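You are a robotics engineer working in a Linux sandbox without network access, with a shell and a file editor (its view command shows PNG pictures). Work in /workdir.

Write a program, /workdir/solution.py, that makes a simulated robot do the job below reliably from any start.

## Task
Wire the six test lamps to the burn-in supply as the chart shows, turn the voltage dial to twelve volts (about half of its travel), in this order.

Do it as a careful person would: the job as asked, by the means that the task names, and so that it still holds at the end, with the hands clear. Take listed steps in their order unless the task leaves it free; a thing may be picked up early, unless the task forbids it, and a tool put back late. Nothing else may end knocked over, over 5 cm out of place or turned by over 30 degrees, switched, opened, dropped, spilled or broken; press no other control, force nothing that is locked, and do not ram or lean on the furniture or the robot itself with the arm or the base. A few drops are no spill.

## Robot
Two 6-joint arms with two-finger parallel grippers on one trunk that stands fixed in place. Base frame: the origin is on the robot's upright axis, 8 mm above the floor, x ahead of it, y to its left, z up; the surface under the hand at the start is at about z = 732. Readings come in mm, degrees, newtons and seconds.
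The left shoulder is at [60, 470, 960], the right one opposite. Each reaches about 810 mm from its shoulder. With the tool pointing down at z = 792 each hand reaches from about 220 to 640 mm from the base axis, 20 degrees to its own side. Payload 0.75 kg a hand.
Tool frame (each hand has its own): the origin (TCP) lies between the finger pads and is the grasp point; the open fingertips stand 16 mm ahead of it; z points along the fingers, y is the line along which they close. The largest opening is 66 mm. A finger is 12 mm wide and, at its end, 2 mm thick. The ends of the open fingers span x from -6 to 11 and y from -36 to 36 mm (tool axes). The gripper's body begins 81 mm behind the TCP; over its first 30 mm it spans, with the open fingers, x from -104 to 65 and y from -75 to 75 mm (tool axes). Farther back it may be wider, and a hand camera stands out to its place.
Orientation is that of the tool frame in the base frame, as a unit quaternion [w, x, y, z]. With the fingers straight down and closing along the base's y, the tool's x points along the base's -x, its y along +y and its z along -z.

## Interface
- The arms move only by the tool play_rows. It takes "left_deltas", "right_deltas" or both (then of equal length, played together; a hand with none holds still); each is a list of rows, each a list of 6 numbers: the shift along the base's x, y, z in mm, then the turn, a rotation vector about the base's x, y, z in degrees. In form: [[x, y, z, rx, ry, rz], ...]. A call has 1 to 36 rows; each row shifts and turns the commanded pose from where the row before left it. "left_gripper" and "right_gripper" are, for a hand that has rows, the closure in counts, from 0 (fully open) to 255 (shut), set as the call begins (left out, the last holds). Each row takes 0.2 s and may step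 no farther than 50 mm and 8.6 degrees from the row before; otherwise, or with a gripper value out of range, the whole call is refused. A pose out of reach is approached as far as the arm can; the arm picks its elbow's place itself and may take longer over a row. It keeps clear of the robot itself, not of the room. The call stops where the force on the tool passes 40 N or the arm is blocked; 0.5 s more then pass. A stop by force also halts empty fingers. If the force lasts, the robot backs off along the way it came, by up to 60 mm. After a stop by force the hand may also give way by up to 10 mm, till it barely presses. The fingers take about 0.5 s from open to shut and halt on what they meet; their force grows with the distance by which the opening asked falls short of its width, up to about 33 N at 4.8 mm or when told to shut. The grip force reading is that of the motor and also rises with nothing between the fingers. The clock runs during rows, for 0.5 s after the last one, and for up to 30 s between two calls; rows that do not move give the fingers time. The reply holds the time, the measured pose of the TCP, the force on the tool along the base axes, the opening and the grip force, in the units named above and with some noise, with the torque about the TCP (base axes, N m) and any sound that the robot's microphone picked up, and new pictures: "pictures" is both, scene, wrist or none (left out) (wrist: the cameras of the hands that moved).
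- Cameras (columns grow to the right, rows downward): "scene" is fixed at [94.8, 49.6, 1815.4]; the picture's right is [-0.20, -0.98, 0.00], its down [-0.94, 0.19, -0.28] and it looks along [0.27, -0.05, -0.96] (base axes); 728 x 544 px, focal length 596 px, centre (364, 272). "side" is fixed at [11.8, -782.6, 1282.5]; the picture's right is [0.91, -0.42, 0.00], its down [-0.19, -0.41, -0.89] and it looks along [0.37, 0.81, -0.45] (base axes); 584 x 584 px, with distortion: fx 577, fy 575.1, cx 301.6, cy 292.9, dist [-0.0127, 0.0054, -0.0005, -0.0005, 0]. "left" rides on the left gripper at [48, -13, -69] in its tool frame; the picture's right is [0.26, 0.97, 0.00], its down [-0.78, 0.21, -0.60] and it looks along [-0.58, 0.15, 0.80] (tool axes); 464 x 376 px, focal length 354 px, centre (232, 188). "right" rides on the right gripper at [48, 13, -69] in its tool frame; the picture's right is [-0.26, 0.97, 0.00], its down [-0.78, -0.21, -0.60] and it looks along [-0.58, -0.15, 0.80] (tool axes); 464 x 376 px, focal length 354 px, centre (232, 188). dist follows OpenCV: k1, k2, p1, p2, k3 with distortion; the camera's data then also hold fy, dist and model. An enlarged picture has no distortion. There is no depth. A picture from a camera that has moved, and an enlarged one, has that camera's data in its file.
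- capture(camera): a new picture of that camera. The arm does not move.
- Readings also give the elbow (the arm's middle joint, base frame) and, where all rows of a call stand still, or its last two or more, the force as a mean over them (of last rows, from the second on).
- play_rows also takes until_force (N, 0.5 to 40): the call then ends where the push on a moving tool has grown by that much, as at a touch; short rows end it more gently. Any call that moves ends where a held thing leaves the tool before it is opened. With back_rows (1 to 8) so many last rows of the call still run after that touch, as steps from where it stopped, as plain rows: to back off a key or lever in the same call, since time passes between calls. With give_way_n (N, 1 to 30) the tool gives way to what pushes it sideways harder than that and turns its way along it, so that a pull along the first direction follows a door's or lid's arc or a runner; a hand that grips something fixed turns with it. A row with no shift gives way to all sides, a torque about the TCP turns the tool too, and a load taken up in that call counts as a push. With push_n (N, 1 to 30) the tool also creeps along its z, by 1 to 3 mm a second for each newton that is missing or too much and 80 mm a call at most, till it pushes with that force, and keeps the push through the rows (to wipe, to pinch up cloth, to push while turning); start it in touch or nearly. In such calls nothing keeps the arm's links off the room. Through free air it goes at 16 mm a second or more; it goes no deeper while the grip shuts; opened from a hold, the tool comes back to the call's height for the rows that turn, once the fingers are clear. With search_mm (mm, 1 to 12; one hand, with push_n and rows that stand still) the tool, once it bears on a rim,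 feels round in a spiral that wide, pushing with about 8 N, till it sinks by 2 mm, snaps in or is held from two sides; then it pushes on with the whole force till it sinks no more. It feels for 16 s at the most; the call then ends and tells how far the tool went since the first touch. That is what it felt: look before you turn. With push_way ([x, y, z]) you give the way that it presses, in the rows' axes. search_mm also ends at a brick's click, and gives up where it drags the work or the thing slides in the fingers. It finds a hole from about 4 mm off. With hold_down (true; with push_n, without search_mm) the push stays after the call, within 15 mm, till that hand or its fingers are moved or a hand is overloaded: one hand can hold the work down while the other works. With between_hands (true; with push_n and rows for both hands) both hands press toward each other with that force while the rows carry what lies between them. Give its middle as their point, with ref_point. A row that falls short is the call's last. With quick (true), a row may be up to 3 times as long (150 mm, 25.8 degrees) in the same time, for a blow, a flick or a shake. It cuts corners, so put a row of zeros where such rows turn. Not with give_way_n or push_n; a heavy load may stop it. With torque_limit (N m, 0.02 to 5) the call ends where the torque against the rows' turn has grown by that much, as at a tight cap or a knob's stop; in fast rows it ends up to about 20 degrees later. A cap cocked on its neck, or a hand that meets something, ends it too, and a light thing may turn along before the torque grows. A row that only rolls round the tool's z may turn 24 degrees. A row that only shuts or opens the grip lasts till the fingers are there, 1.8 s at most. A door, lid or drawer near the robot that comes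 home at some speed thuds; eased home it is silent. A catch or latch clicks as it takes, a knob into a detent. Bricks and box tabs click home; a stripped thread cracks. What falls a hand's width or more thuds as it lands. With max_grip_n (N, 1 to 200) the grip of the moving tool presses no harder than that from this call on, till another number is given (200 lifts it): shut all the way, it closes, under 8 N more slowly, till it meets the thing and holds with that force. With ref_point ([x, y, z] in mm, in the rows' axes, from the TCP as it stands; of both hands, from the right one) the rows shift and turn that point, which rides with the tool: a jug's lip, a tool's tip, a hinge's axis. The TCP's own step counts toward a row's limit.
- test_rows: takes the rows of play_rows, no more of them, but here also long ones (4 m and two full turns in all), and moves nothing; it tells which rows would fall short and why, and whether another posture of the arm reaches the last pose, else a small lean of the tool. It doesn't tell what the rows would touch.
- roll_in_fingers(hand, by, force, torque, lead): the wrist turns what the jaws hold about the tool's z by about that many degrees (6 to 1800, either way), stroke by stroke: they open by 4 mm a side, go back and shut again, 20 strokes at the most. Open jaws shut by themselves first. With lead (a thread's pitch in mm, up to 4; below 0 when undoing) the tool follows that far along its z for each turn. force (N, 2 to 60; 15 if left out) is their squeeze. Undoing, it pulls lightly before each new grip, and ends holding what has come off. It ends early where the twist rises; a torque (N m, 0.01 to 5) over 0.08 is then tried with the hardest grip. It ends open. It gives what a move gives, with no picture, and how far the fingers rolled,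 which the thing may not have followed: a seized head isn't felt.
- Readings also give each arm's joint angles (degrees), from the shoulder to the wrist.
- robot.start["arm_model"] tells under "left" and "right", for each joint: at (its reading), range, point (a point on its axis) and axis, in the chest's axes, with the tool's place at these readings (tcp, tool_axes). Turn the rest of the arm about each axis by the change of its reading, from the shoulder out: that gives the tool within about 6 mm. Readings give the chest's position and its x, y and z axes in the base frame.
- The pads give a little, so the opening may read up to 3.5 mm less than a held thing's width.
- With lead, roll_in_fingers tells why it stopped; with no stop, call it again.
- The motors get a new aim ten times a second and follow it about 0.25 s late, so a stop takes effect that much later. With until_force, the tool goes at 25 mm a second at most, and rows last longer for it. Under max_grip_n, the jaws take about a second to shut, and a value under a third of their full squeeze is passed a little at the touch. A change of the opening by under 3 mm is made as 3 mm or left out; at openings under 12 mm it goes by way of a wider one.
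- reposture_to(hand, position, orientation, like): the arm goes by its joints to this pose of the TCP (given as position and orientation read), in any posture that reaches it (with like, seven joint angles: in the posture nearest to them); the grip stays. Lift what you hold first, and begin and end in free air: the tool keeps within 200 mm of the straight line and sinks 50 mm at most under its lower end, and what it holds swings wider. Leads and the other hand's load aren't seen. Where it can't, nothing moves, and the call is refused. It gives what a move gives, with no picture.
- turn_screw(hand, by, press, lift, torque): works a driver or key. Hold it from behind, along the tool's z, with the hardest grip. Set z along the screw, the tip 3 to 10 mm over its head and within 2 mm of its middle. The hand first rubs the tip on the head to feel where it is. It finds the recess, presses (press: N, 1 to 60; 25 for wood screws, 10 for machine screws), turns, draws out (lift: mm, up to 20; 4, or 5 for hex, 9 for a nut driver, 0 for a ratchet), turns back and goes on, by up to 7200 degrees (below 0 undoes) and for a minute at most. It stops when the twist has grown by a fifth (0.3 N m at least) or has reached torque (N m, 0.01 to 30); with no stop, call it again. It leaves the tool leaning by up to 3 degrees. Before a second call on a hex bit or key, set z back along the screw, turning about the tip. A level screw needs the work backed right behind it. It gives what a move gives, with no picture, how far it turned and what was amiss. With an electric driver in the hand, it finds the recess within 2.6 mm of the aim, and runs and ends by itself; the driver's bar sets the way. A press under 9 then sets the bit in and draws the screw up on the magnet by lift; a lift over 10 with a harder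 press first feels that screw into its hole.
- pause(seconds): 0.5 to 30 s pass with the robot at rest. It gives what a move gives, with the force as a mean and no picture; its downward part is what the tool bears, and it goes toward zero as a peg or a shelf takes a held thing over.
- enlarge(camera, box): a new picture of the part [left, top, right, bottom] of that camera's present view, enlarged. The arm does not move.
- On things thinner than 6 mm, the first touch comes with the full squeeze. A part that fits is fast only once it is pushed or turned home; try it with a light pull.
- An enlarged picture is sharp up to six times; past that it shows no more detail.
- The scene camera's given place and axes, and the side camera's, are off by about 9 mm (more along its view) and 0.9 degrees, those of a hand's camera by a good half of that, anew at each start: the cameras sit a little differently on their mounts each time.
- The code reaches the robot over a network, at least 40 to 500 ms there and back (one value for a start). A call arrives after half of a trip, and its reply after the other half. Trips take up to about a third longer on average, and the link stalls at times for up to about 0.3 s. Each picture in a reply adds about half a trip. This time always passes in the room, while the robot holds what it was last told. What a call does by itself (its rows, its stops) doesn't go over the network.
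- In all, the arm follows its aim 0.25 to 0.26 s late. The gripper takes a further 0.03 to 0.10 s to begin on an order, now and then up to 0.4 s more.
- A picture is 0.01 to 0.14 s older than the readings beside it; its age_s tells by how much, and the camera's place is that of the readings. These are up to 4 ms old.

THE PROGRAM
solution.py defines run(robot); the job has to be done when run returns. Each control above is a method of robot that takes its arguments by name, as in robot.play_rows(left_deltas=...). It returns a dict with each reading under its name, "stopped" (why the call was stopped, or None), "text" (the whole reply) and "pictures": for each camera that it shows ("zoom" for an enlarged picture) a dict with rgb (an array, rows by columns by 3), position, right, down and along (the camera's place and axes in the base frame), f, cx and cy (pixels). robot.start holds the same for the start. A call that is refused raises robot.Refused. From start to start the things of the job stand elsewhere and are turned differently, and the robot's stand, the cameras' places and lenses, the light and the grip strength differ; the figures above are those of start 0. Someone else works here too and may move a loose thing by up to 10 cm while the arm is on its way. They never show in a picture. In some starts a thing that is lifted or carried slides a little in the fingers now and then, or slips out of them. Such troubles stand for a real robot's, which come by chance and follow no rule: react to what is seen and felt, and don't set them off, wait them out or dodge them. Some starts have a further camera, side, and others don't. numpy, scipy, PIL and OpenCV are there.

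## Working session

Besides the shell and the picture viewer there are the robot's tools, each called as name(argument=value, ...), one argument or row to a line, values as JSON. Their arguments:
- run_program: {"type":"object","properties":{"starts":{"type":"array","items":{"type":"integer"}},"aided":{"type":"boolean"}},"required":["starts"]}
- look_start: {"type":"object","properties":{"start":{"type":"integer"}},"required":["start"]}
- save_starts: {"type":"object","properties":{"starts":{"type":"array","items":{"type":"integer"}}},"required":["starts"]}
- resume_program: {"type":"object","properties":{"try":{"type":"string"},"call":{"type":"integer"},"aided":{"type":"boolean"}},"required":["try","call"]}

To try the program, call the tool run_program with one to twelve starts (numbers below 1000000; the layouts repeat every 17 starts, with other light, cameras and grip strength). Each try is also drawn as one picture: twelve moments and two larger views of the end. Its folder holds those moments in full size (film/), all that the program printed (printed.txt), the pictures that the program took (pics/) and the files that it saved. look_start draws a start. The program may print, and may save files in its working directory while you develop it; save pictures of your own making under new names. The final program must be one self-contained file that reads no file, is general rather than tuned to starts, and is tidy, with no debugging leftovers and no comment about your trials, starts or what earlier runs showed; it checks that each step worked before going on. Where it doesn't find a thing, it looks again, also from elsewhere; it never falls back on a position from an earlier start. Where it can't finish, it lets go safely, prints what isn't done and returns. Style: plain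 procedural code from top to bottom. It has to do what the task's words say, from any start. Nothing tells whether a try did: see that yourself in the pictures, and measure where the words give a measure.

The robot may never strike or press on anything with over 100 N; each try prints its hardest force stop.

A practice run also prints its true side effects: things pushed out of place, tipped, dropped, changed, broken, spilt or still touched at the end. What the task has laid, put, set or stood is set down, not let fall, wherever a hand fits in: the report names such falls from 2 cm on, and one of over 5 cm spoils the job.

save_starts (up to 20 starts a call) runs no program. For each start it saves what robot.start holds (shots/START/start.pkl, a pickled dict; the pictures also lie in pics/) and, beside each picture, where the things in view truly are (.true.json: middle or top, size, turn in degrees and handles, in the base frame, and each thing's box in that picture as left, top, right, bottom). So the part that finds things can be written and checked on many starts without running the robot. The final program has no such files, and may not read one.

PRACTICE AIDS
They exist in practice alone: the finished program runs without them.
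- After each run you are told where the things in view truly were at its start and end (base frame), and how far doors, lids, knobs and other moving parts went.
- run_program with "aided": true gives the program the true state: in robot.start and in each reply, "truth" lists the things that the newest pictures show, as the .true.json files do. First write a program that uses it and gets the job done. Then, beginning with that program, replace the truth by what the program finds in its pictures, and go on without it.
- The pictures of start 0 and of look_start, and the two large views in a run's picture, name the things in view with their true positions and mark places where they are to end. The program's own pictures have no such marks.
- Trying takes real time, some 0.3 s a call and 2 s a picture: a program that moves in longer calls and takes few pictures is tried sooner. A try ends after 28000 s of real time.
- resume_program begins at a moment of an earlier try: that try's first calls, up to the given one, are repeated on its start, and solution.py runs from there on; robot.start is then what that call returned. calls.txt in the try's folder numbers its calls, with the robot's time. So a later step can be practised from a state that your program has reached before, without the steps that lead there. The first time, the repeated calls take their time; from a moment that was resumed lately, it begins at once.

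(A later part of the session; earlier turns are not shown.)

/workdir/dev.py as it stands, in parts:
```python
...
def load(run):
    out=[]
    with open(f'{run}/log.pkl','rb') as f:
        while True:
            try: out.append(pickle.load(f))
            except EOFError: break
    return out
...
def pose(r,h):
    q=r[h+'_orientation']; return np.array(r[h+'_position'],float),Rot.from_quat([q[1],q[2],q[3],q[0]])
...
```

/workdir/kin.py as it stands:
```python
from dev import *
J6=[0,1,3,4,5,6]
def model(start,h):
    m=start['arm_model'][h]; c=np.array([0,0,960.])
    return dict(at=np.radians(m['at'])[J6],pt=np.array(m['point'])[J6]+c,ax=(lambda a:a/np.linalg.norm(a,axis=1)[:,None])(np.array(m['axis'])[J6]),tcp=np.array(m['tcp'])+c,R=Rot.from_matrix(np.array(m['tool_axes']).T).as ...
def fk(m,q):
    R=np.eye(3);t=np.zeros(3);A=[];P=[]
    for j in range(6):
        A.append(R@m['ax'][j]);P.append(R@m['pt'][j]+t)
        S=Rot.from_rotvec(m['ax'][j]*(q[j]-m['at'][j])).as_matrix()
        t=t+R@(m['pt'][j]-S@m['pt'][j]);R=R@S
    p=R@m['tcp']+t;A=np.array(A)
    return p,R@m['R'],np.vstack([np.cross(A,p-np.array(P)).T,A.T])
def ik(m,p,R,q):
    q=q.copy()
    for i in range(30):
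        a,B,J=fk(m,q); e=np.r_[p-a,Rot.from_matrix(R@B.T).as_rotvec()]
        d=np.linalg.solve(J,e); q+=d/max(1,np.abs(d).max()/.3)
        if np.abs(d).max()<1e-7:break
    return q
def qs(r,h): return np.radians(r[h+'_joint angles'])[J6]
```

View /workdir/v/a.png

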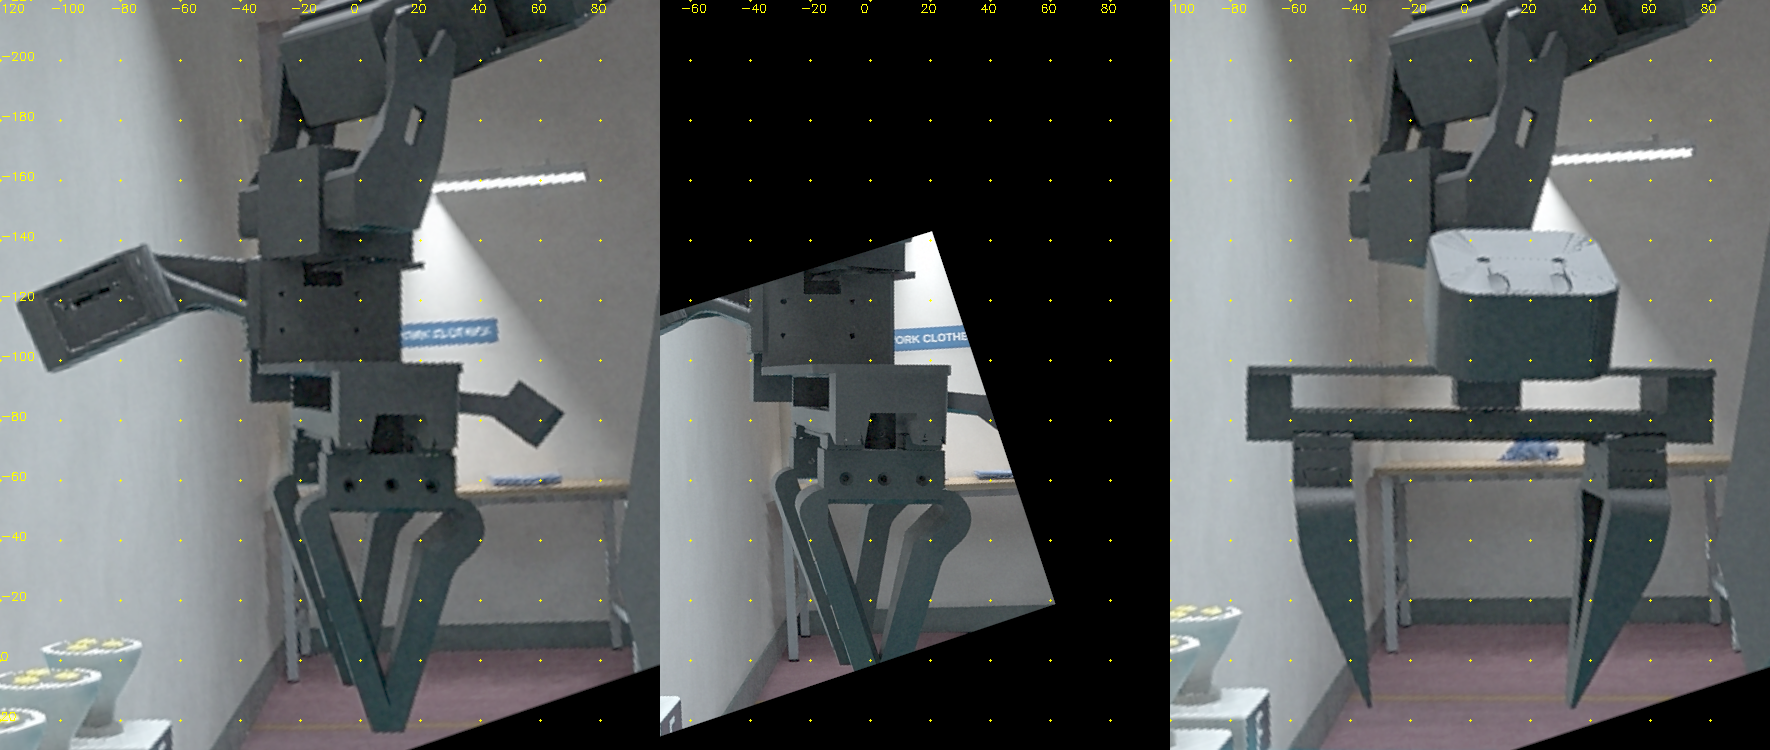

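```bash
cd /workdir; cat > t1.py <<'EOF'
from kin import *
np.set_printoptions(precision=2,suppress=True,linewidth=200)
def data(run,s,h,n=99):
  st=pickle.load(open(f'shots/{s}/start.pkl','rb')); L=load(run); m=model(st,h)
  p,R=pose(st,h);out=[]
  for e in L[:n]:
    if e['name']!='play_rows' or h+'_deltas' not in e['args']: continue
    for d in e['args'][h+'_deltas']: p=p+d[:3]; R=Rot.from_rotvec(d[3:],degrees=True)*R
    r=e['reply']; q=qs(r,h); pm,Rm=pose(r,h); a,B,J=fk(m,q)
    qi=ik(m,pm,Rm.as_matrix(),q); qc=ik(m,p,R.as_matrix(),q)
    F=np.array(r[h+'_mean force']);W=np.r_[F/1000,np.cross(-B[:,2]*.2,F)]
    d=np.array(e['args'][h+'_deltas'][0]);dq=np.linalg.solve(J,np.r_[d[:3],np.radians(d[3:])])
    out.append((e['n'],np.degrees(qc-qi),-(J.T@W)[:3],np.degrees(dq),p-pm))
  return out
o=data('runs/004_start0',0,'right')[3:]
E=np.array([a[1] for a in o]);T=np.array([a[2] for a in o]);A=np.c_[E,np.ones(len(E))]
c=np.linalg.lstsq(A,T,rcond=None)[0];print(c.T,(A@c-T).std(0),T.min(0),T.max(0))
for s,h in((0,'right'),(1,'right'),(13,'left')):
  for a in data(f'runs/006_start{s}',s,h,20):print(s,a[0],a[1],a[2],np.sign(a[3].round(1)).astype(int),a[4].round(1))
EOF
python3 t1.py
```

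```text
[[ 1.95  0.02 -0.01 -0.18 -0.11 -0.51  0.07]
 [ 0.08  2.08  0.42  0.12 -0.95 -0.09  1.41]
 [-0.97  0.19  2.76  0.67 -0.74  0.93  5.62]] [0.08 0.16 0.44] [-0.42 -2.99 -1.82] [0.46 1.96 1.4 ]
0 1 [ 0.58  0.46 -0.01 -0.57 -0.48  0.19] [ 0.12  0.63 -1.51] [ 1  1 -1  0  0 -1] [-1.3  2.4 -2.4]
0 8 [-0.11  1.06 -0.74  0.   -0.12  0.14] [-0.12  1.16 -1.24] [-1  1 -1 -1 -1  1] [ 2.7  3.1 -3. ]
0 9 [ 0.17  0.26 -0.35 -0.37 -0.04  0.71] [-0.19 -1.44  1.37] [-1  1  1 -1 -1  1] [1.7 1.9 0.5]
0 10 [ 0.95  1.31  0.05  2.68 -1.96 -2.26] [-0.43 -0.97  1.5 ] [-1 -1  1  1  1 -1] [ 2.3  0.2 -3.5]
0 11 [ 0.96  1.19 -0.54 -1.96 -1.31  1.97] [ 0.08  0.78 -1.61] [ 1  1 -1 -1  1  1] [ 3.9  1.9 -4. ]
0 12 [-0.29  0.67 -0.43  0.75 -0.9  -0.28] [ 0.34  1.05 -1.64] [ 1  1 -1  1  1  1] [ 0.9  3.4 -4.3]
0 13 [-0.6   0.16  0.2   1.11 -1.71 -0.67] [-0.22  1.39 -1.45] [-1  1 -1  1 -1  1] [ 2.6  2.5 -3.3]
0 14 [ 0.03 -0.32 -0.54 -0.71  0.    0.45] [-0.22 -2.15  1.38] [-1  0  1  1 -1 -1] [5.  0.9 4.3]
0 15 [ 0.22 -0.29 -0.31 -1.42 -0.51  1.51] [-0.13 -1.92  1.29] [-1 -1  1  1 -1 -1] [ 5.  -0.3  3.4]
0 16 [ 0.11  1.33 -1.57  0.08  0.76 -0.14] [ 0.1   1.22 -1.43] [ 1  1 -1 -1  1  1] [ 3.7  3.5 -3.2]
0 17 [-0.13  1.04 -1.44  0.63  0.43 -0.47] [ 0.09  1.15 -1.46] [ 1  1 -1  1  1  1] [ 3.1  3.8 -2.4]
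0 18 [ 0.06 -0.72  0.01  0.28 -0.07  0.22] [ 0.3  -2.27  1.  ] [ 1 -1  1 -1  1  1] [-0.8  0.9  4.1]
0 19 [ 0.07  0.72 -0.07 -0.64 -1.02  0.59] [-0.05 -0.73 -1.53] [-1  1 -1  1  1 -1] [ 3.7 -1.2 -1.9]
1 1 [ 0.79 -0.9   0.81 -0.82 -0.89  0.48] [ 0.09 -2.19  1.34] [ 1  0  0  0  0 -1] [-1.2 -1.5  0.5]
1 8 [-0.1   1.36 -1.34 -0.41  0.25  0.49] [-0.15  1.74 -1.37] [-1  1 -1 -1 -1  1] [ 4.6  3.7 -3.3]
1 9 [-0.19 -0.44 -0.59 -0.1   0.1   0.07] [-0.11 -2.39  1.47] [-1 -1  1 -1 -1  1] [4.1 1.8 5.8]
1 10 [ 0.55 -0.02  0.08 -9.04 -1.36  9.42] [-0.22 -1.54  1.69] [-1 -1  1  1  1 -1] [ 3.3 -1.3  1.3]
1 11 [ 0.89  1.1  -0.37 -2.07 -1.49  1.96] [ 0.01  1.11 -1.75] [ 1  1 -1 -1  1 -1] [ 3.3  3.  -4.8]
1 12 [-0.15  0.96 -1.    0.87 -0.11  0.22] [ 0.36  1.44 -1.76] [ 1  1 -1  1  1  1] [ 0.3  3.6 -4.7]
1 13 [-0.49  0.49 -0.51  1.37 -0.73 -0.48] [ 0.07  1.89 -1.41] [-1  1 -1  1  1  1] [ 1.8  3.2 -3.1]
1 14 [ 0.31 -1.02 -0.25 -0.55 -0.18  0.46] [-0.19 -2.73  1.4 ] [-1 -1  1  1 -1 -1] [3.9 3.8 9. ]
1 15 [ 0.23 -0.7  -0.05 -1.11 -0.54  1.23] [-0.15 -2.54  1.45] [-1 -1  1  1 -1 -1] [4.  1.  5.6]
1 16 [ 0.21  1.41 -1.62 -0.55  0.57  0.4 ] [ 0.1   1.43 -1.62] [ 1  1 -1 -1  1  1] [ 3.7  3.5 -4.2]
1 17 [ 0.06  1.46 -2.39  0.18  1.39  0.06] [ 0.23  1.66 -1.41] [ 1  1 -1  1  1  1] [ 2.3  3.8 -2.4]
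1 18 [ 0.13 -1.2  -0.12  0.42  0.32  0.55] [ 0.33 -3.06  1.07] [ 1 -1  1 -1  1  1] [-1.2  1.1  9.4]
1 19 [ 0.   -0.22 -0.25 -0.52 -0.14  0.63] [-0.17 -2.55 -0.01] [-1 -1 -1  1  1 -1] [ 2.3 -0.6  2.8]
13 1 [ 0.33 -0.99  0.73 -0.81 -0.56  0.18] [-0.05 -2.27  1.1 ] [ 1  1 -1  0  0 -1] [1.3 2.3 1.4]
13 8 [ 0.22  0.98 -0.68 -0.97 -0.26  1.  ] [-0.1   1.74 -1.37] [-1  1 -1 -1 -1  1] [ 4.  -2.4 -2.6]
13 9 [ 0.59  0.23  0.32 -2.28 -0.11  2.86] [-0.05 -0.18  1.59] [-1  1  1 -1 -1  1] [-1.3 -0.5 -2.1]
13 10 [ 1.11 -0.53  0.67  1.56 -2.03 -0.99] [-0.3  -1.87  1.52] [-1  1  1  1  1 -1] [ 0.9 -1.4  1. ]
13 11 [ 0.98  0.77 -0.36 -1.86 -1.17  1.98] [ 0.13  1.01 -1.95] [ 1  1 -1 -1  1  1] [ 3.  -1.9 -3.7]
13 12 [-0.07  0.84 -1.22  0.91  0.22 -0.32] [ 0.3   1.22 -1.83] [ 1  1 -1  1  1  1] [ 1.7 -4.5 -1.9]
13 13 [-0.45  0.51 -0.71  1.31 -0.42 -0.36] [-0.15  1.28 -1.97] [-1  1 -1  1  1  1] [ 2.5 -3.  -2. ]
13 14 [ 0.42 -0.96 -0.59 -0.94  0.36  1.15] [-0.3  -2.24  1.05] [-1  1 -1  1 -1 -1] [ 5.2 -2.4  9.9]
13 15 [ 0.42 -1.38 -0.03 -1.51 -0.27  1.64] [-0.08 -2.59  1.58] [-1 -1  1  1 -1 -1] [ 4.6 -0.  10.7]
13 16 [ 0.43  0.84 -1.22 -0.81  0.62  0.77] [-0.02  1.34 -1.85] [ 1  1 -1 -1  1  1] [ 3.  -3.1 -1.2]
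13 17 [ 0.61  1.32 -2.62 -0.13  1.92  0.7 ] [ 0.03  1.46 -1.73] [ 1  1 -1  1  1  1] [ 2.2 -7.4  0.3]
13 18 [ 0.59 -0.91 -0.34  0.24  1.2   0.27] [ 0.36 -2.44  1.19] [ 1 -1  1 -1  1  1] [-1.9 -1.3  7.7]
13 19 [ 0.37  1.   -1.11 -0.17  0.76  0.56] [-0.11  1.36 -1.94] [-1  1 -1  1  1 -1] [ 0.6 -3.7 -1.9]
13 20 [ 0.11  1.4  -2.91  0.17  1.65 -0.09] [-0.32  1.42 -1.5 ] [-1  1 -1  1  1 -1] [ 2.7 -4.6  0.8]
```

```bash
cd /workdir; ls; ls runs; mkdir -p src
cat > t9.py <<'EOF'
from kin import *; from vis import *
from scipy.optimize import least_squares
np.set_printoptions(precision=2,suppress=True,linewidth=200)
# finger edge slopes from the corner rays
def slopes(p0,r):
    A=[];b=[]
    for s,p,q in zip((-1,1),p0,r):
        n=np.cross(p,q);A.append([n[0],s*n[1]]);b.append(n[2])
    return np.linalg.solve(A,b)
print(slopes([[-52.59,-20.87,89.8],[-52.79,45.13,89.8]],[[-51.81,-20.08,71.82],[-57.98,45.92,71.82]]))
k=89.6/85.67;c=np.array([[-40.51,-21.41,85.67],[-40.85,44.59,85.67]])*k;print(c)
print(slopes(c,[[-26.8,-24.68,45.43],[-26.85,41.32,45.43]]))
for s in range(0,20,4):
    st=pickle.load(open(f'shots/{s}/start.pkl','rb'))
    for h in('left','right'):
        m=st['arm_model'][h];P=np.array(m['point']);u=P[3]-P[1];f=P[5]-P[3];t=np.array(m['tcp'])-P[5]
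        ang=lambda d:np.degrees(np.arctan2(np.hypot(d[0],d[1]),d[2]))
        print(h,*[round(np.linalg.norm(a),2) for a in(u,f,t)],round(ang(u)-m['at'][1],2),round(ang(f)-m['at'][1]-m['at'][3],2),np.array(m['tool_axes'])@t)
EOF
python3 t9.py
```

```text
__pycache__
cal.pkl
cal2.pkl
dev.py
kin.py
mont.py
pf.py
pics
runs
servo.py
shots
solution.py
start0
t1.py
t2.py
t3.py
t4.py
t5.py
t6.py
t7.py
t8.py
v
vis.py
002_start1
003_start0
004_start0
005_start0
006_start0
006_start1
006_start13
006_start2
006_start4
006_start6
007_start0
[-0.39  0.11]
[[-42.37 -22.39  89.6 ]
 [-42.72  46.64  89.6 ]]
[0.19 0.46]
left 305.9 300.04 199.82 11.22 -0.0 [  0.16   0.04 199.82]
right 305.87 300.08 199.72 11.22 -0.0 [  0.09  -0.08 199.72]
left 305.82 299.97 199.72 11.22 0.0 [  0.09  -0.04 199.73]
right 305.87 300.04 199.72 11.21 0.0 [  0.14  -0.   199.72]
left 305.86 299.94 199.71 11.23 0.0 [  0.1   -0.04 199.71]
right 305.85 299.99 199.72 11.23 -0.0 [  0.06   0.04 199.72]
left 305.86 300.03 199.72 11.22 -0.0 [  0.09   0.06 199.71]
right 305.86 300.02 199.71 11.23 0.01 [  0.14  -0.04 199.72]
left 305.9 299.95 199.72 11.24 0.01 [  0.06   0.   199.71]
right 305.9 299.96 199.72 11.23 0.01 [  0.    -0.02 199.72]
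```

```bash
cd /workdir && ls && cat dev.py kin.py servo.py
```

```text
__pycache__
cal.pkl
cal2.pkl
dev.py
kin.py
mont.py
pf.py
pics
runs
servo.py
shots
solution.py
src
start0
t1.py
t2.py
t3.py
t4.py
t5.py
t6.py
t7.py
t8.py
t9.py
v
vis.py
"""Development helpers (not part of the final program)."""
import numpy as np, pickle, os, time, json
from scipy.spatial.transform import Rotation as Rot
class Log:
    """Wraps the robot; keeps every call and reply in log.pkl (pictures as names)."""
    def __init__(s, robot):
        s.r=robot; s.start=robot.start; s.Refused=robot.Refused; s.n=0; s.last=robot.start
        s.f=open('log.pkl','wb'); s.seen=set(os.listdir('pics')); s.t0=time.time()
    def __getattr__(s,name):
        def call(**k):
            t=time.time(); r=getattr(s.r,name)(**k); s.n+=1
            now=set(os.listdir('pics')); new=sorted(f for f in now-s.seen if f.endswith('png')); s.seen=now
            for c,p in r.get('pictures',{}).items():
                m=[f for f in new if c in f]; p['file']=m[-1] if m else None
            q={a:b for a,b in r.items() if a not in('pictures',)}
            q['pictures']={c:{a:b for a,b in p.items() if a!='rgb'} for c,p in r.get('pictures',{}).items()}
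            pickle.dump(dict(n=s.n,name=name,args=k,reply=q,dt=time.time()-t,tag=s.__dict__.get('tag')),s.f); s.f.flush()
            if 'left_position' in r: s.last=r
            return r
        return call
def load(run):
    out=[]
    with open(f'{run}/log.pkl','rb') as f:
        while True:
            try: out.append(pickle.load(f))
            except EOFError: break
    return out
def withrgb(run,p):
    from PIL import Image
    p=dict(p); p['rgb']=np.array(Image.open(f"{run}/pics/{p['file']}").convert('RGB')); return p
def pic(path):
    from PIL import Image
    p={k:(np.array(v) if isinstance(v,list) else v) for k,v in json.load(open(path[:-4]+'.json')).items()}
    p['rgb']=np.array(Image.open(path).convert('RGB')); p['file']=os.path.basename(path); return p
def pose(r,h):
    q=r[h+'_orientation']; return np.array(r[h+'_position'],float),Rot.from_quat([q[1],q[2],q[3],q[0]])
DOWN=Rot.from_euler('y',180,degrees=True)
def att(yaw,tilt,roll=0): return Rot.from_euler('z',yaw,degrees=True)*Rot.from_euler('x',roll,degrees=True)*Rot.from_euler('y',-tilt,degrees=True)*DOWN
def rows(dp,dR,step=30,ang=7,hold=2):
    v=dR.as_rotvec(degrees=True); n=int(max(1,np.ceil(np.linalg.norm(dp)/step),np.ceil(np.linalg.norm(v)/ang)))
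    return [list(map(float,np.r_[dp,v]/n))]*n+[[0.]*6]*hold
def go(rb,step=30,hold=2,**kw):
    rr={}
    for h in('left','right'):
        if h in kw:
            P,R=kw.pop(h); p,r=pose(rb.last,h); rr[h+'_deltas']=rows(np.array(P)-p,R*r.inv(),step=step,hold=hold)
    n=max(map(len,rr.values()))
    for k in rr: rr[k]=rr[k]+[[0.]*6]*(n-len(rr[k]))
    return rb.play_rows(**rr,**kw)
def show(r,h,t=''):
    p,R=pose(r,h); e=(R*DOWN.inv()).as_euler('ZXY',degrees=True)
    print(t,'t',r['time_s'],h,p,'yaw/roll/tilt',np.round(e*[1,1,-1],1),'F',r.get(h+'_mean force',r[h+'_wrist_force']),'w',r[h+'_width'],r[h+'_finger_force'],r['stopped'] or '',flush=True)
from dev import *
J6=[0,1,3,4,5,6]
def model(start,h):
    m=start['arm_model'][h]; c=np.array([0,0,960.])
    return dict(at=np.radians(m['at'])[J6],pt=np.array(m['point'])[J6]+c,ax=(lambda a:a/np.linalg.norm(a,axis=1)[:,None])(np.array(m['axis'])[J6]),tcp=np.array(m['tcp'])+c,R=Rot.from_matrix(np.array(m['tool_axes']).T).as_matrix())
def fk(m,q):
    R=np.eye(3);t=np.zeros(3);A=[];P=[]
    for j in range(6):
        A.append(R@m['ax'][j]);P.append(R@m['pt'][j]+t)
        S=Rot.from_rotvec(m['ax'][j]*(q[j]-m['at'][j])).as_matrix()
        t=t+R@(m['pt'][j]-S@m['pt'][j]);R=R@S
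    p=R@m['tcp']+t;A=np.array(A)
    return p,R@m['R'],np.vstack([np.cross(A,p-np.array(P)).T,A.T])
def ik(m,p,R,q):
    q=q.copy()
    for i in range(30):
        a,B,J=fk(m,q); e=np.r_[p-a,Rot.from_matrix(R@B.T).as_rotvec()]
        d=np.linalg.solve(J,e); q+=d/max(1,np.abs(d).max()/.3)
        if np.abs(d).max()<1e-7:break
    return q
def qs(r,h): return np.radians(r[h+'_joint angles'])[J6]
from kin import *
BAND=np.radians([0.18,1.2,0.45,0.12,0.22,0.2])
def mkarm(rb,h,start=None):
    a=dict(h=h,m=model(start or rb.start,h),e=np.zeros(6),rb=rb); upd(a,rb.start); return a
def upd(a,r):
    p,R=pose(r,a['h']); a['p']=p;a['R']=R.as_matrix();a['q']=ik(a['m'],p,a['R'],qs(r,a['h']))
def play(a,dq,hold=1,step=30,**kw):
    q0=a['q'];p0,R0,_=fk(a['m'],q0+a['e']);p1,R1,_=fk(a['m'],q0+a['e']+dq)
    r=a['rb'].play_rows(**{a['h']+'_deltas':rows(p1-p0,Rot.from_matrix(R1@R0.T),hold=hold,step=step)},**kw)
    upd(a,r); a['e']=np.clip(a['e']+dq-(a['q']-q0),-BAND,BAND); return r
def goto(a,P,R,tol=1.0,n=4,**kw):
    R=R.as_matrix();P=np.array(P,float); upd(a,a['rb'].last)
    d=ik(a['m'],P,R,a['q'])-a['q']
    r=play(a,d+np.sign(d)*BAND*.7*np.minimum(1,np.abs(d)/.003)-a['e'],**kw); errs=[np.round(a['p']-P,1)]
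    for i in range(n):
        if np.linalg.norm(P-a['p'])<tol:break
        J=fk(a['m'],a['q'])[2]; w=np.r_[1,1,1,[25]*3]
        er=np.r_[P-a['p'],Rot.from_matrix(R@a['R'].T).as_rotvec()]
        d=np.linalg.solve(J,er); free=[0,1,2,3,4,5] if abs(d[1])>np.radians(.6) else [0,2,3,4,5]
        d=np.zeros(6);d[free]=np.linalg.lstsq((J*w[:,None])[:,free],er*w,rcond=None)[0]
        want=np.where(np.sign(d)*a['e']>.85*BAND,a['e'],np.sign(d)*BAND*.85)
        r=play(a,d+want-a['e']); errs.append(np.round(a['p']-P,1))
    print('  goto',a['h'],P,*errs,'ang',round(np.degrees(Rot.from_matrix(R@a['R'].T).magnitude()),1),r['stopped'] or ''); return r
```

```bash
cd /workdir && cat vis.py && cat t6.py && cat solution.py
```

```text
import numpy as np, cv2
from scipy.spatial.transform import Rotation as Rot
def turn(v): return cv2.Rodrigues(np.asarray(v,float))[0]
def turn_of(R): return Rot.from_matrix(R).as_rotvec()
def view_of(p):
    R=Rot.from_matrix(np.array([p['right'],p['down'],p['along']]).T).as_matrix()
    return dict(rgb=p['rgb'],o=np.array(p['position'],float),R=R,f=p['f'],c=np.array([p['cx']-.5,p['cy']-.5]))
def project(v,X):
    c=(np.asarray(X,float)-v['o'])@v['R']; return c[...,:2]/np.maximum(c[...,2:],1.)*v['f']+v['c']
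def rays(v,u):
    d=(np.asarray(u,float)-v['c'])/v['f']; return np.concatenate([d,np.ones_like(d[...,:1])],-1)@v['R'].T
def sample(im,u):
    u=np.asarray(u,np.float32); s=u.shape[:-1]; n=int(np.prod(s)); w=1024
    m=np.zeros((-(-n//w)*w,2),np.float32); m[:n]=u.reshape(-1,2)
    o=cv2.remap(im,m.reshape(-1,w,2),None,cv2.INTER_LINEAR,borderMode=cv2.BORDER_CONSTANT)
    return o.reshape((-1,)+im.shape[2:])[:n].reshape(s+im.shape[2:])
def inside(v,u,m=2):
    h,w=v['rgb'].shape[:2]; return (u[...,0]>m)&(u[...,1]>m)&(u[...,0]<w-1-m)&(u[...,1]<h-1-m)
def holes_in(v):
    g=cv2.GaussianBlur(v['rgb'][...,0].astype(np.float32),(0,0),1); bg=cv2.medianBlur(v['rgb'][...,0].copy(),61).astype(np.float32)
    n,lab,st,ce=cv2.connectedComponentsWithStats(((g<.55*bg)&(bg>30)).astype(np.uint8))
    return [(ce[i],st[i,4]) for i in range(1,n) if st[i,4]>30 and st[i,4]>.7*st[i,2]*st[i,3]]
def plan_view(v,x0,x1,y0,y1,z,step=1.):
    X,Y=np.meshgrid(np.arange(x0,x1,step),np.arange(y0,y1,step),indexing='ij')
    u=project(v,np.stack([X,Y,np.full_like(X,z)],-1)); return sample(v['rgb'],u),inside(v,u)
def rough_supply(v):
    im,ok=plan_view(v,250,850,-350,350,824,2.); im=im.astype(np.float32)
    lo=im.min(2); white=np.clip((lo/np.percentile(lo,97)-.55)*4,0,1)
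    red=np.clip((im[...,0]-im[...,1:].max(2))/(im[...,0]+10)*5-.5,0,1)
    best=(-9,)
    X,Y=np.meshgrid(np.arange(-70,71,2.),np.arange(-160,161,2.),indexing='ij')
    for yaw in np.radians(np.arange(-12,12.1,1.5)):
        a=X*np.cos(yaw)+Y*np.sin(yaw);b=Y*np.cos(yaw)-X*np.sin(yaw)
        d=np.maximum(abs(a)-50,abs(b)-140); s=np.maximum(abs(a+SW[0])-10,abs(b-SW[1])-7)
        k=lambda m:(m/m.sum()).astype(np.float32)
        sc=cv2.filter2D(white,-1,k(d<0)-k((d>0)&(d<12)))+.3*cv2.filter2D(red,-1,k(s<0)-3*k((s>4)&(s<20)))
        i,j=np.unravel_index(sc.argmax(),sc.shape)
        best=max(best,(sc[i,j],250+2*i-50*np.cos(yaw),-350+2*j-50*np.sin(yaw),yaw))
    return best
SW=(3,8)
def zoom_box(v,X):
    u=project(v,X);h,w=v['rgb'].shape[:2]
    lo=np.clip(u.min(0),0,[w-20,h-20]);hi=np.clip(u.max(0),lo+20,[w,h]);return [int(a) for a in (*lo,*hi)]

# ---- row model
HOLE_Z,BAND_Z,BAND_TOP,FACE_FOOT,TOP_Z,HOLE_R=42.,55.1,82.6,2.1,84.,3.3
BOX_Y=[0.,390.,295.,200.,-200.,-295.,-390.]
HALF=[138.4]+[31.4]*6
def box_edges(k):
    """rows: point(3), tangent(3), towards-bright(3), kind"""
    h=HALF[k];out=[];Y,Zv,Xv=np.eye(3)[1],np.eye(3)[2],np.eye(3)[0]
    for y in np.linspace(-h+3,h-3,int(h/2.5)):
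        out+=[[0,y,BAND_Z,*Y,*-Zv,0],[0,y,BAND_TOP,*Y,*(Zv+Xv),1],[0,y,FACE_FOOT,*Y,*Zv,2]]
    for s in(-1,1):
        for z in np.arange(6,52,5.):out.append([0,s*h,z,*Zv,*(-s*Y),3])
        for z in np.arange(58,81,3.):out.append([0,s*h,z,*Zv,*(s*Y),4])
    for y in([0] if k else (2.5-np.arange(6))*42):
        for a in np.arange(12)*np.pi/6:
            c,s=np.cos(a),np.sin(a);out.append([0,y+HOLE_R*c,HOLE_Z+HOLE_R*s,0,-s,c,0,c,s,5])
    if k==0:
        for y in np.arange(-130,131,8.):out.append([99.5,y,TOP_Z-.5,*Y,*-Xv,6])
        for s in(-1,1):
            for x in np.arange(6,95,4.):out.append([x,s*139.5,TOP_Z-.5,*Xv,*(-s*Y),6])
    return np.array(out)
EDGES=np.vstack([np.c_[box_edges(k),np.full(len(box_edges(k)),k)] for k in range(7)])
def new_row():
    return dict(pose=np.array([[0,y,0] for y in BOX_Y],float),info=np.diag(np.r_[[1e6]*2,1e10,np.tile([1/3**2,1/4**2,1/.04**2],6)]))
def on_boxes(pose,k,P,point=True):
    c,s=np.cos(pose[k,2]),np.sin(pose[k,2])
    out=np.stack([c*P[...,0]-s*P[...,1],s*P[...,0]+c*P[...,1],P[...,2]],-1)
    if point: out[...,:2]+=pose[k,:2]
    return out
def moved(v,d,pivot):
    R=turn(d[3:6]); return dict(v,o=pivot+R@(v['o']-pivot)+d[:3],R=R@v['R'])
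def unit(a): return a/np.maximum(np.linalg.norm(a,axis=-1,keepdims=True),1e-9)
def edge_normals(v,X,T,N):
    u=project(v,X);t=unit(project(v,X+.1*T)-u);n=np.stack([-t[:,1],t[:,0]],-1)
    n*=np.sign(((project(v,X+.1*N)-u)*n).sum(1))[:,None]
    c=(X-v['o'])@v['R'];z=np.maximum(c[:,2:],1)
    g=np.c_[n,-(n*c[:,:2]/z).sum(1)]@v['R'].T*v['f']/z
    return u,n,g,c[:,2]
def fingers_out(v,u):
    return inside(v,u,3)
def fit_row(views,row,cov,pivot,reach=(7,5,3,2,1.5,1.5),top=False):
    pose=row['pose'].copy();d=np.zeros(6);k=EDGES[:,10].astype(int);kind=EDGES[:,9].astype(int)
    reds=[cv2.GaussianBlur(v['rgb'][...,0].astype(np.float32),(0,0),.8) for v in views]
    prior=np.zeros((27,27));prior[:6,:6]=np.linalg.inv(cov);prior[6:,6:]=row['info']
    for mm in reach:
        A=[];b=[];sg=[];dbg=[];tried=0
        X,T,N=on_boxes(pose,k,EDGES[:,:3]),on_boxes(pose,k,EDGES[:,3:6],0),on_boxes(pose,k,EDGES[:,6:9],0)
        for v0,red in zip(views,reds):
            v=moved(v0,d,pivot);u,n,g,depth=edge_normals(v,X,T,N);sight=unit(X-v['o'])
            front=sight[:,0]>.12;side=sight[:,1]*np.sign(EDGES[:,1])
            use=np.choose(kind,[front,front|top,front,front&(side>.05),front&(side<-.1),front,np.full(len(k),top)])&(depth>30)&inside(v,u,3)
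            i=np.flatnonzero(use)
            if not len(i):continue
            scale=np.linalg.norm(g[i],axis=1);span=np.maximum(mm*scale,2.)
            s=np.linspace(-1,1,int(np.clip(4*span.max(),17,161))|1)*span[:,None]
            at=u[i,None]+s[...,None]*n[i,None]
            hi,lo=sample(red,at+n[i,None]),sample(red,at-n[i,None])
            grad=(hi-lo)*inside(v,at,2);j=(grad/(hi+lo+40)*(1-.4*(s/span[:,None])**2)).argmax(1);r=np.arange(len(i))
            w=np.clip(grad-.5*grad[r,j][:,None],0,None)*(abs(s-s[r,j][:,None])<3.5);off=(w*s).sum(1)/(w.sum(1)+1e-6)
            p=u[i]+off[:,None]*n[i];far=np.clip(1.2*scale,2,6)[:,None]*n[i]
            hi,lo=sample(red,p+far),sample(red,p-far)
            ok=(hi>1.35*lo+6)&(hi>35)&(j>0)&(j<s.shape[1]-1);tried+=len(i)
            i,off,scale=i[ok],off[ok],scale[ok];J=np.zeros((len(i),27));r=np.arange(len(i))
            J[:,:3]=-g[i];J[:,3:6]=-np.cross(X[i]-pivot-d[:3],g[i])
            J[r,6+3*k[i]],J[r,7+3*k[i]]=g[i,0],g[i,1];L=X[i,:2]-pose[k[i],:2];J[r,8+3*k[i]]=L[:,0]*g[i,1]-L[:,1]*g[i,0]
            A.append(J);b.append(off);sg.append(np.hypot(.3,np.array([.1,.2,.35,.5,.3,.1,.5])[kind[i]]*scale));dbg.append((p[ok],i,scale))
        if not A: return None
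        A,b,sg=np.vstack(A),np.concatenate(b),np.concatenate(sg);x0=np.r_[d,(pose-row['pose']).ravel()];x=np.zeros(27)
        for soft in(6*mm,3*mm,1.5*mm,2.5):
            w=1/(sg**2*(1+((b-A@x)/sg/soft)**2)**2)/4
            H=A.T@(A*w[:,None])+prior;x=np.linalg.solve(H,A.T@(w*b)-prior@x0)
        d=np.r_[d[:3]+x[:3],turn_of(turn(x[3:6])@turn(d[3:]))];pose=pose+x[6:].reshape(7,3)
    res=b-A@x;good=abs(res)<2.5*sg;C=np.linalg.inv(H);ii=np.concatenate([a[1] for a in dbg])
    return dict(d=d,views=[moved(v,d,pivot) for v in views],cov=C[:6,:6],pose=pose,info=np.linalg.inv(C[6:,6:]),good=int(good.sum()),found=len(b),tried=tried,holes=int((good&(kind[ii]==5)).sum()),dbg=dbg,res=res,ok=good,ii=ii)
def row_guesses(v,row,spread,count=6):
    """rotations of the camera under which the picture looks most like the row"""
    rgb=cv2.GaussianBlur(v['rgb'],(0,0),1.5).astype(np.float32)
    im=np.dstack([np.log(rgb[...,0]+15),np.clip((.7-rgb[...,0]/(rgb[...,1]+1))*4,0,1)*np.clip(rgb[...,1]/25-1,0,1)])
    ks,ys=np.array([(k,y) for k in range(7) for y in(np.arange(-126,127,14) if k==0 else(-24,-14,14,24))]).T;ks=ks.astype(int)
    X=np.stack([on_boxes(row['pose'],ks,np.c_[np.full(len(ys),x),ys,np.full(len(ys),z)]) for x,z in((8,88),(0,76),(0,62),(0,48),(0,10),(-6,-5))])
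    G=np.array([[0,y,z] for y in(435,342,247,153,-153,-247,-342,-435) for z in(4,68)],float)
    step=np.clip(5/np.linalg.norm(v['o'][[0,2]]-[0,40]),.012,.04);a=np.arange(-int(spread/step+.5),int(spread/step+.5)+1)*step
    r=np.arange(-int(spread/.06+.5),int(spread/.06+.5)+1)*.06
    W=np.stack(np.meshgrid(a,a,r,indexing='ij'),-1).reshape(-1,3)@v['R'].T;Rs=Rot.from_rotvec(W).as_matrix()@v['R']
    def look(P):
        c=np.einsum('pi,nij->npj',P.reshape(-1,3)-v['o'],Rs);u=c[...,:2]/np.maximum(c[...,2:],1)*v['f']+v['c']
        return sample(im,u).reshape((len(W),)+P.shape[:-1]+(2,))
    S=look(X);L,teal=S[...,0],S[...,1];seen=L>2.5
    up=np.clip((L[:,0]-L[:,1])/.6,0,1)*seen[:,1];dn=np.clip((L[:,3]-L[:,2])/.4,0,1)*seen[:,2]*(1-teal[:,3])
    ft=teal[:,5]*(1-teal[:,4])*np.clip((L[:,4]-3.9)*3,0,1)
    sc=(up*dn+dn*ft+up*dn*ft+.3*(up+dn+ft)).sum(1)
    S=look(G);sc=sc+3*(S[:,::2,1]*(S[:,1::2,0]>2.5)).sum(1)*np.minimum(1,sc/sc.max())*.5
    out=[]
    for _ in range(count):
        i=sc.argmax();out.append(W[i]);sc[np.linalg.norm(((W-W[i])@v['R'])[:,:2],axis=1)<2.5*step]=-1
    return out
def locate(v,row,pivot,spread=.2,mm=15):
    fits=[]
    for w in row_guesses(v,row,spread):
        f=fit_row([moved(v,np.r_[0,0,0,w],v['o'])],row,np.diag([mm**2]*3+[.06**2]*3),pivot,reach=(12,10,8,5,3,2,1.5))
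        if f:fits.append(f)
    fits.sort(key=lambda f:-(f['good']+2*f['holes']));return fits
def draw(f,n=0):
    v=f['views'][n];im=v['rgb'].copy();k=EDGES[:,10].astype(int)
    for u in project(v,on_boxes(f['pose'],k,EDGES[:,:3])): cv2.circle(im,tuple(int(np.clip(a,-1e4,1e4)+.5) for a in u),0,(255,255,0),-1)
    o=sum(len(a[1]) for a in f['dbg'][:n])
    for p,g in zip(f['dbg'][n][0],f['ok'][o:]): cv2.circle(im,tuple(int(a+.5) for a in p),1,(0,255,0) if g else(255,0,0),-1)
    return im
import sys
from kin import *; from vis import *
from scipy.optimize import least_squares
np.set_printoptions(precision=1,suppress=True,linewidth=220)
ALL=pickle.load(open('cal.pkl','rb'))
row=new_row();row['info']=np.eye(21)*1e10
def pred(o,x):
    a=x[4+20*(o['h']=='right'):][:20]
    p0,R0,J=o['fk'];g=J[2]/500   # gravity lever
    dq=a[:6]+np.r_[0,a[18]*g[1],a[19]*g[2],0,0,0]
    p,R,_=fk(o['m'],o['q']+dq); R=turn(a[15:18])@R;p=p+a[12:15]
    oc=p+R@(o['oc']+a[6:9]);Rc=R@turn(a[9:12])@o['Rc'];Rb=turn([0,0,x[3]])@o['Rb']
    return Rb.T@(oc-o['tb']-x[:3]),Rb.T@Rc,Rb.T@(p-o['tb']-x[:3])
def err(o,x):
    oc,Rc,p=pred(o,x);D=o['R']@Rc.T;p=o['tp'];return np.r_[o['o']+D@(p-oc)-p,turn_of(D)]
def fit(O,sig,x0):
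    sig=np.r_[30,30,15,.03,sig,sig];fr=sig>0
    def full(y): x=np.zeros(44);x[fr]=y*sig[fr];return x
    def res(y):
        x=full(y);return np.r_[np.concatenate([o['W']@err(o,x) for o in O]),y]
    r=least_squares(res,x0[fr]/sig[fr],loss='soft_l1',f_scale=2,max_nfev=25);return full(r.x),r.cost
M={'joint':np.r_[[.06]*6,[5]*3,[.01]*3,[0]*8],'joint+g':np.r_[[.06]*6,[5]*3,[.01]*3,[0]*6,.05,.05],'base':np.r_[[0]*6,[5]*3,[.06]*3,[10]*3,[.06]*3,0,0],'all':np.r_[[.06]*6,[5]*3,[.03]*3,[10]*3,[.06]*3,.05,.05]}
SS={}
for s,(Rb,tb,out) in ALL.items():
    run=f'runs/006_start{s}';st=pickle.load(open(run+'/start.pkl','rb'));O=[]
    wt=lambda cov:np.linalg.inv(np.linalg.cholesky(cov+np.diag([.5**2]*3+[.002**2]*3)))
    for h,r,p,o,R,cov,tp in out:
        m=model(st,h);P,Q=pose(r,h);Q=Q.as_matrix();v=view_of(withrgb(run,p));q=ik(m,P,Q,qs(r,h))
        O.append(dict(h=h,m=m,q=q,fk=fk(m,q),oc=Q.T@(v['o']-P),Rc=Q.T@v['R'],Rb=Rb,tb=tb,o=o,R=R,tp=tp,W=wt(cov),v=v,r=r))
    x,c=fit(O,M['all'],np.zeros(44))
    for o in O:
        oc,Rc,p=pred(o,x);f=fit_row([dict(o['v'],o=oc,R=Rc)],row,np.diag([15**2]*3+[.05**2]*3),p,reach=(8,6,4,3,2,1.5,1.5));o.update(o=f['views'][0]['o'],R=f['views'][0]['R'],tp=p,W=wt(f['cov']),cov=f['cov'])
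    print('start',s,{k:round(fit(O,M[k],x)[1]) for k in M})
    x,c=fit(O,M['joint+g'],x);print(x[:3],x[3]*57.3)
    for a in (x[4:24],x[24:]):print('  dq',a[:6]*57.3,'mount',a[6:9],a[9:12]*57.3,'g',a[18:]*57.3)
    E=np.array([err(o,x) for o in O])*[1,1,1,57.3,57.3,57.3];print('  rms',np.sqrt((E**2).mean(0)))
    if s==0:
        for o,e in zip(O,E):print(o['h'][0],o['tp'].round(),e,np.sqrt(np.diag(o['cov']))*[1,1,1,57.3,57.3,57.3])
    SS[s]=(O,x)
pickle.dump(SS,open('cal2.pkl','wb'))
import sys; sys.path.insert(0,'/workdir')
from servo import *
from vis import *
def run(robot):
    rb=Log(robot); Z=[[0.]*6]
    rb.tag='g'
    go(rb,left=([360,190,940],att(-90,50)),right=([360,-200,880],att(0,0)))
    def shot(dz=90,r=130):
        v=view_of(rb.capture(camera='left')['pictures']['left']);p=np.array(rb.last['right_position'])+[0,0,dz]
        rb.enlarge(camera='left',box=zoom_box(v,[p+[a,0,b] for a in(-r,r) for b in(-r,r)]))
    shot();shot(25,60)
    go(rb,right=([360,-200,880],att(90,0)));shot();shot(25,60)
    rb.play_rows(right_deltas=Z*3,right_gripper=205);shot();shot(25,60)
    rb.tag='t'
    go(rb,left=([330,450,880],att(0,-5)),pictures='wrist')
    rb.enlarge(camera='left',box=[20,40,140,160]);rb.enlarge(camera='left',box=[300,110,420,230])
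    print(rb.test_rows(right_deltas=[[-120,-100,-130,0,0,-180],[-20,0,0,0,0,0],[-20,0,0,0,0,0],[-20,0,0,0,0,0]])['text'])
```

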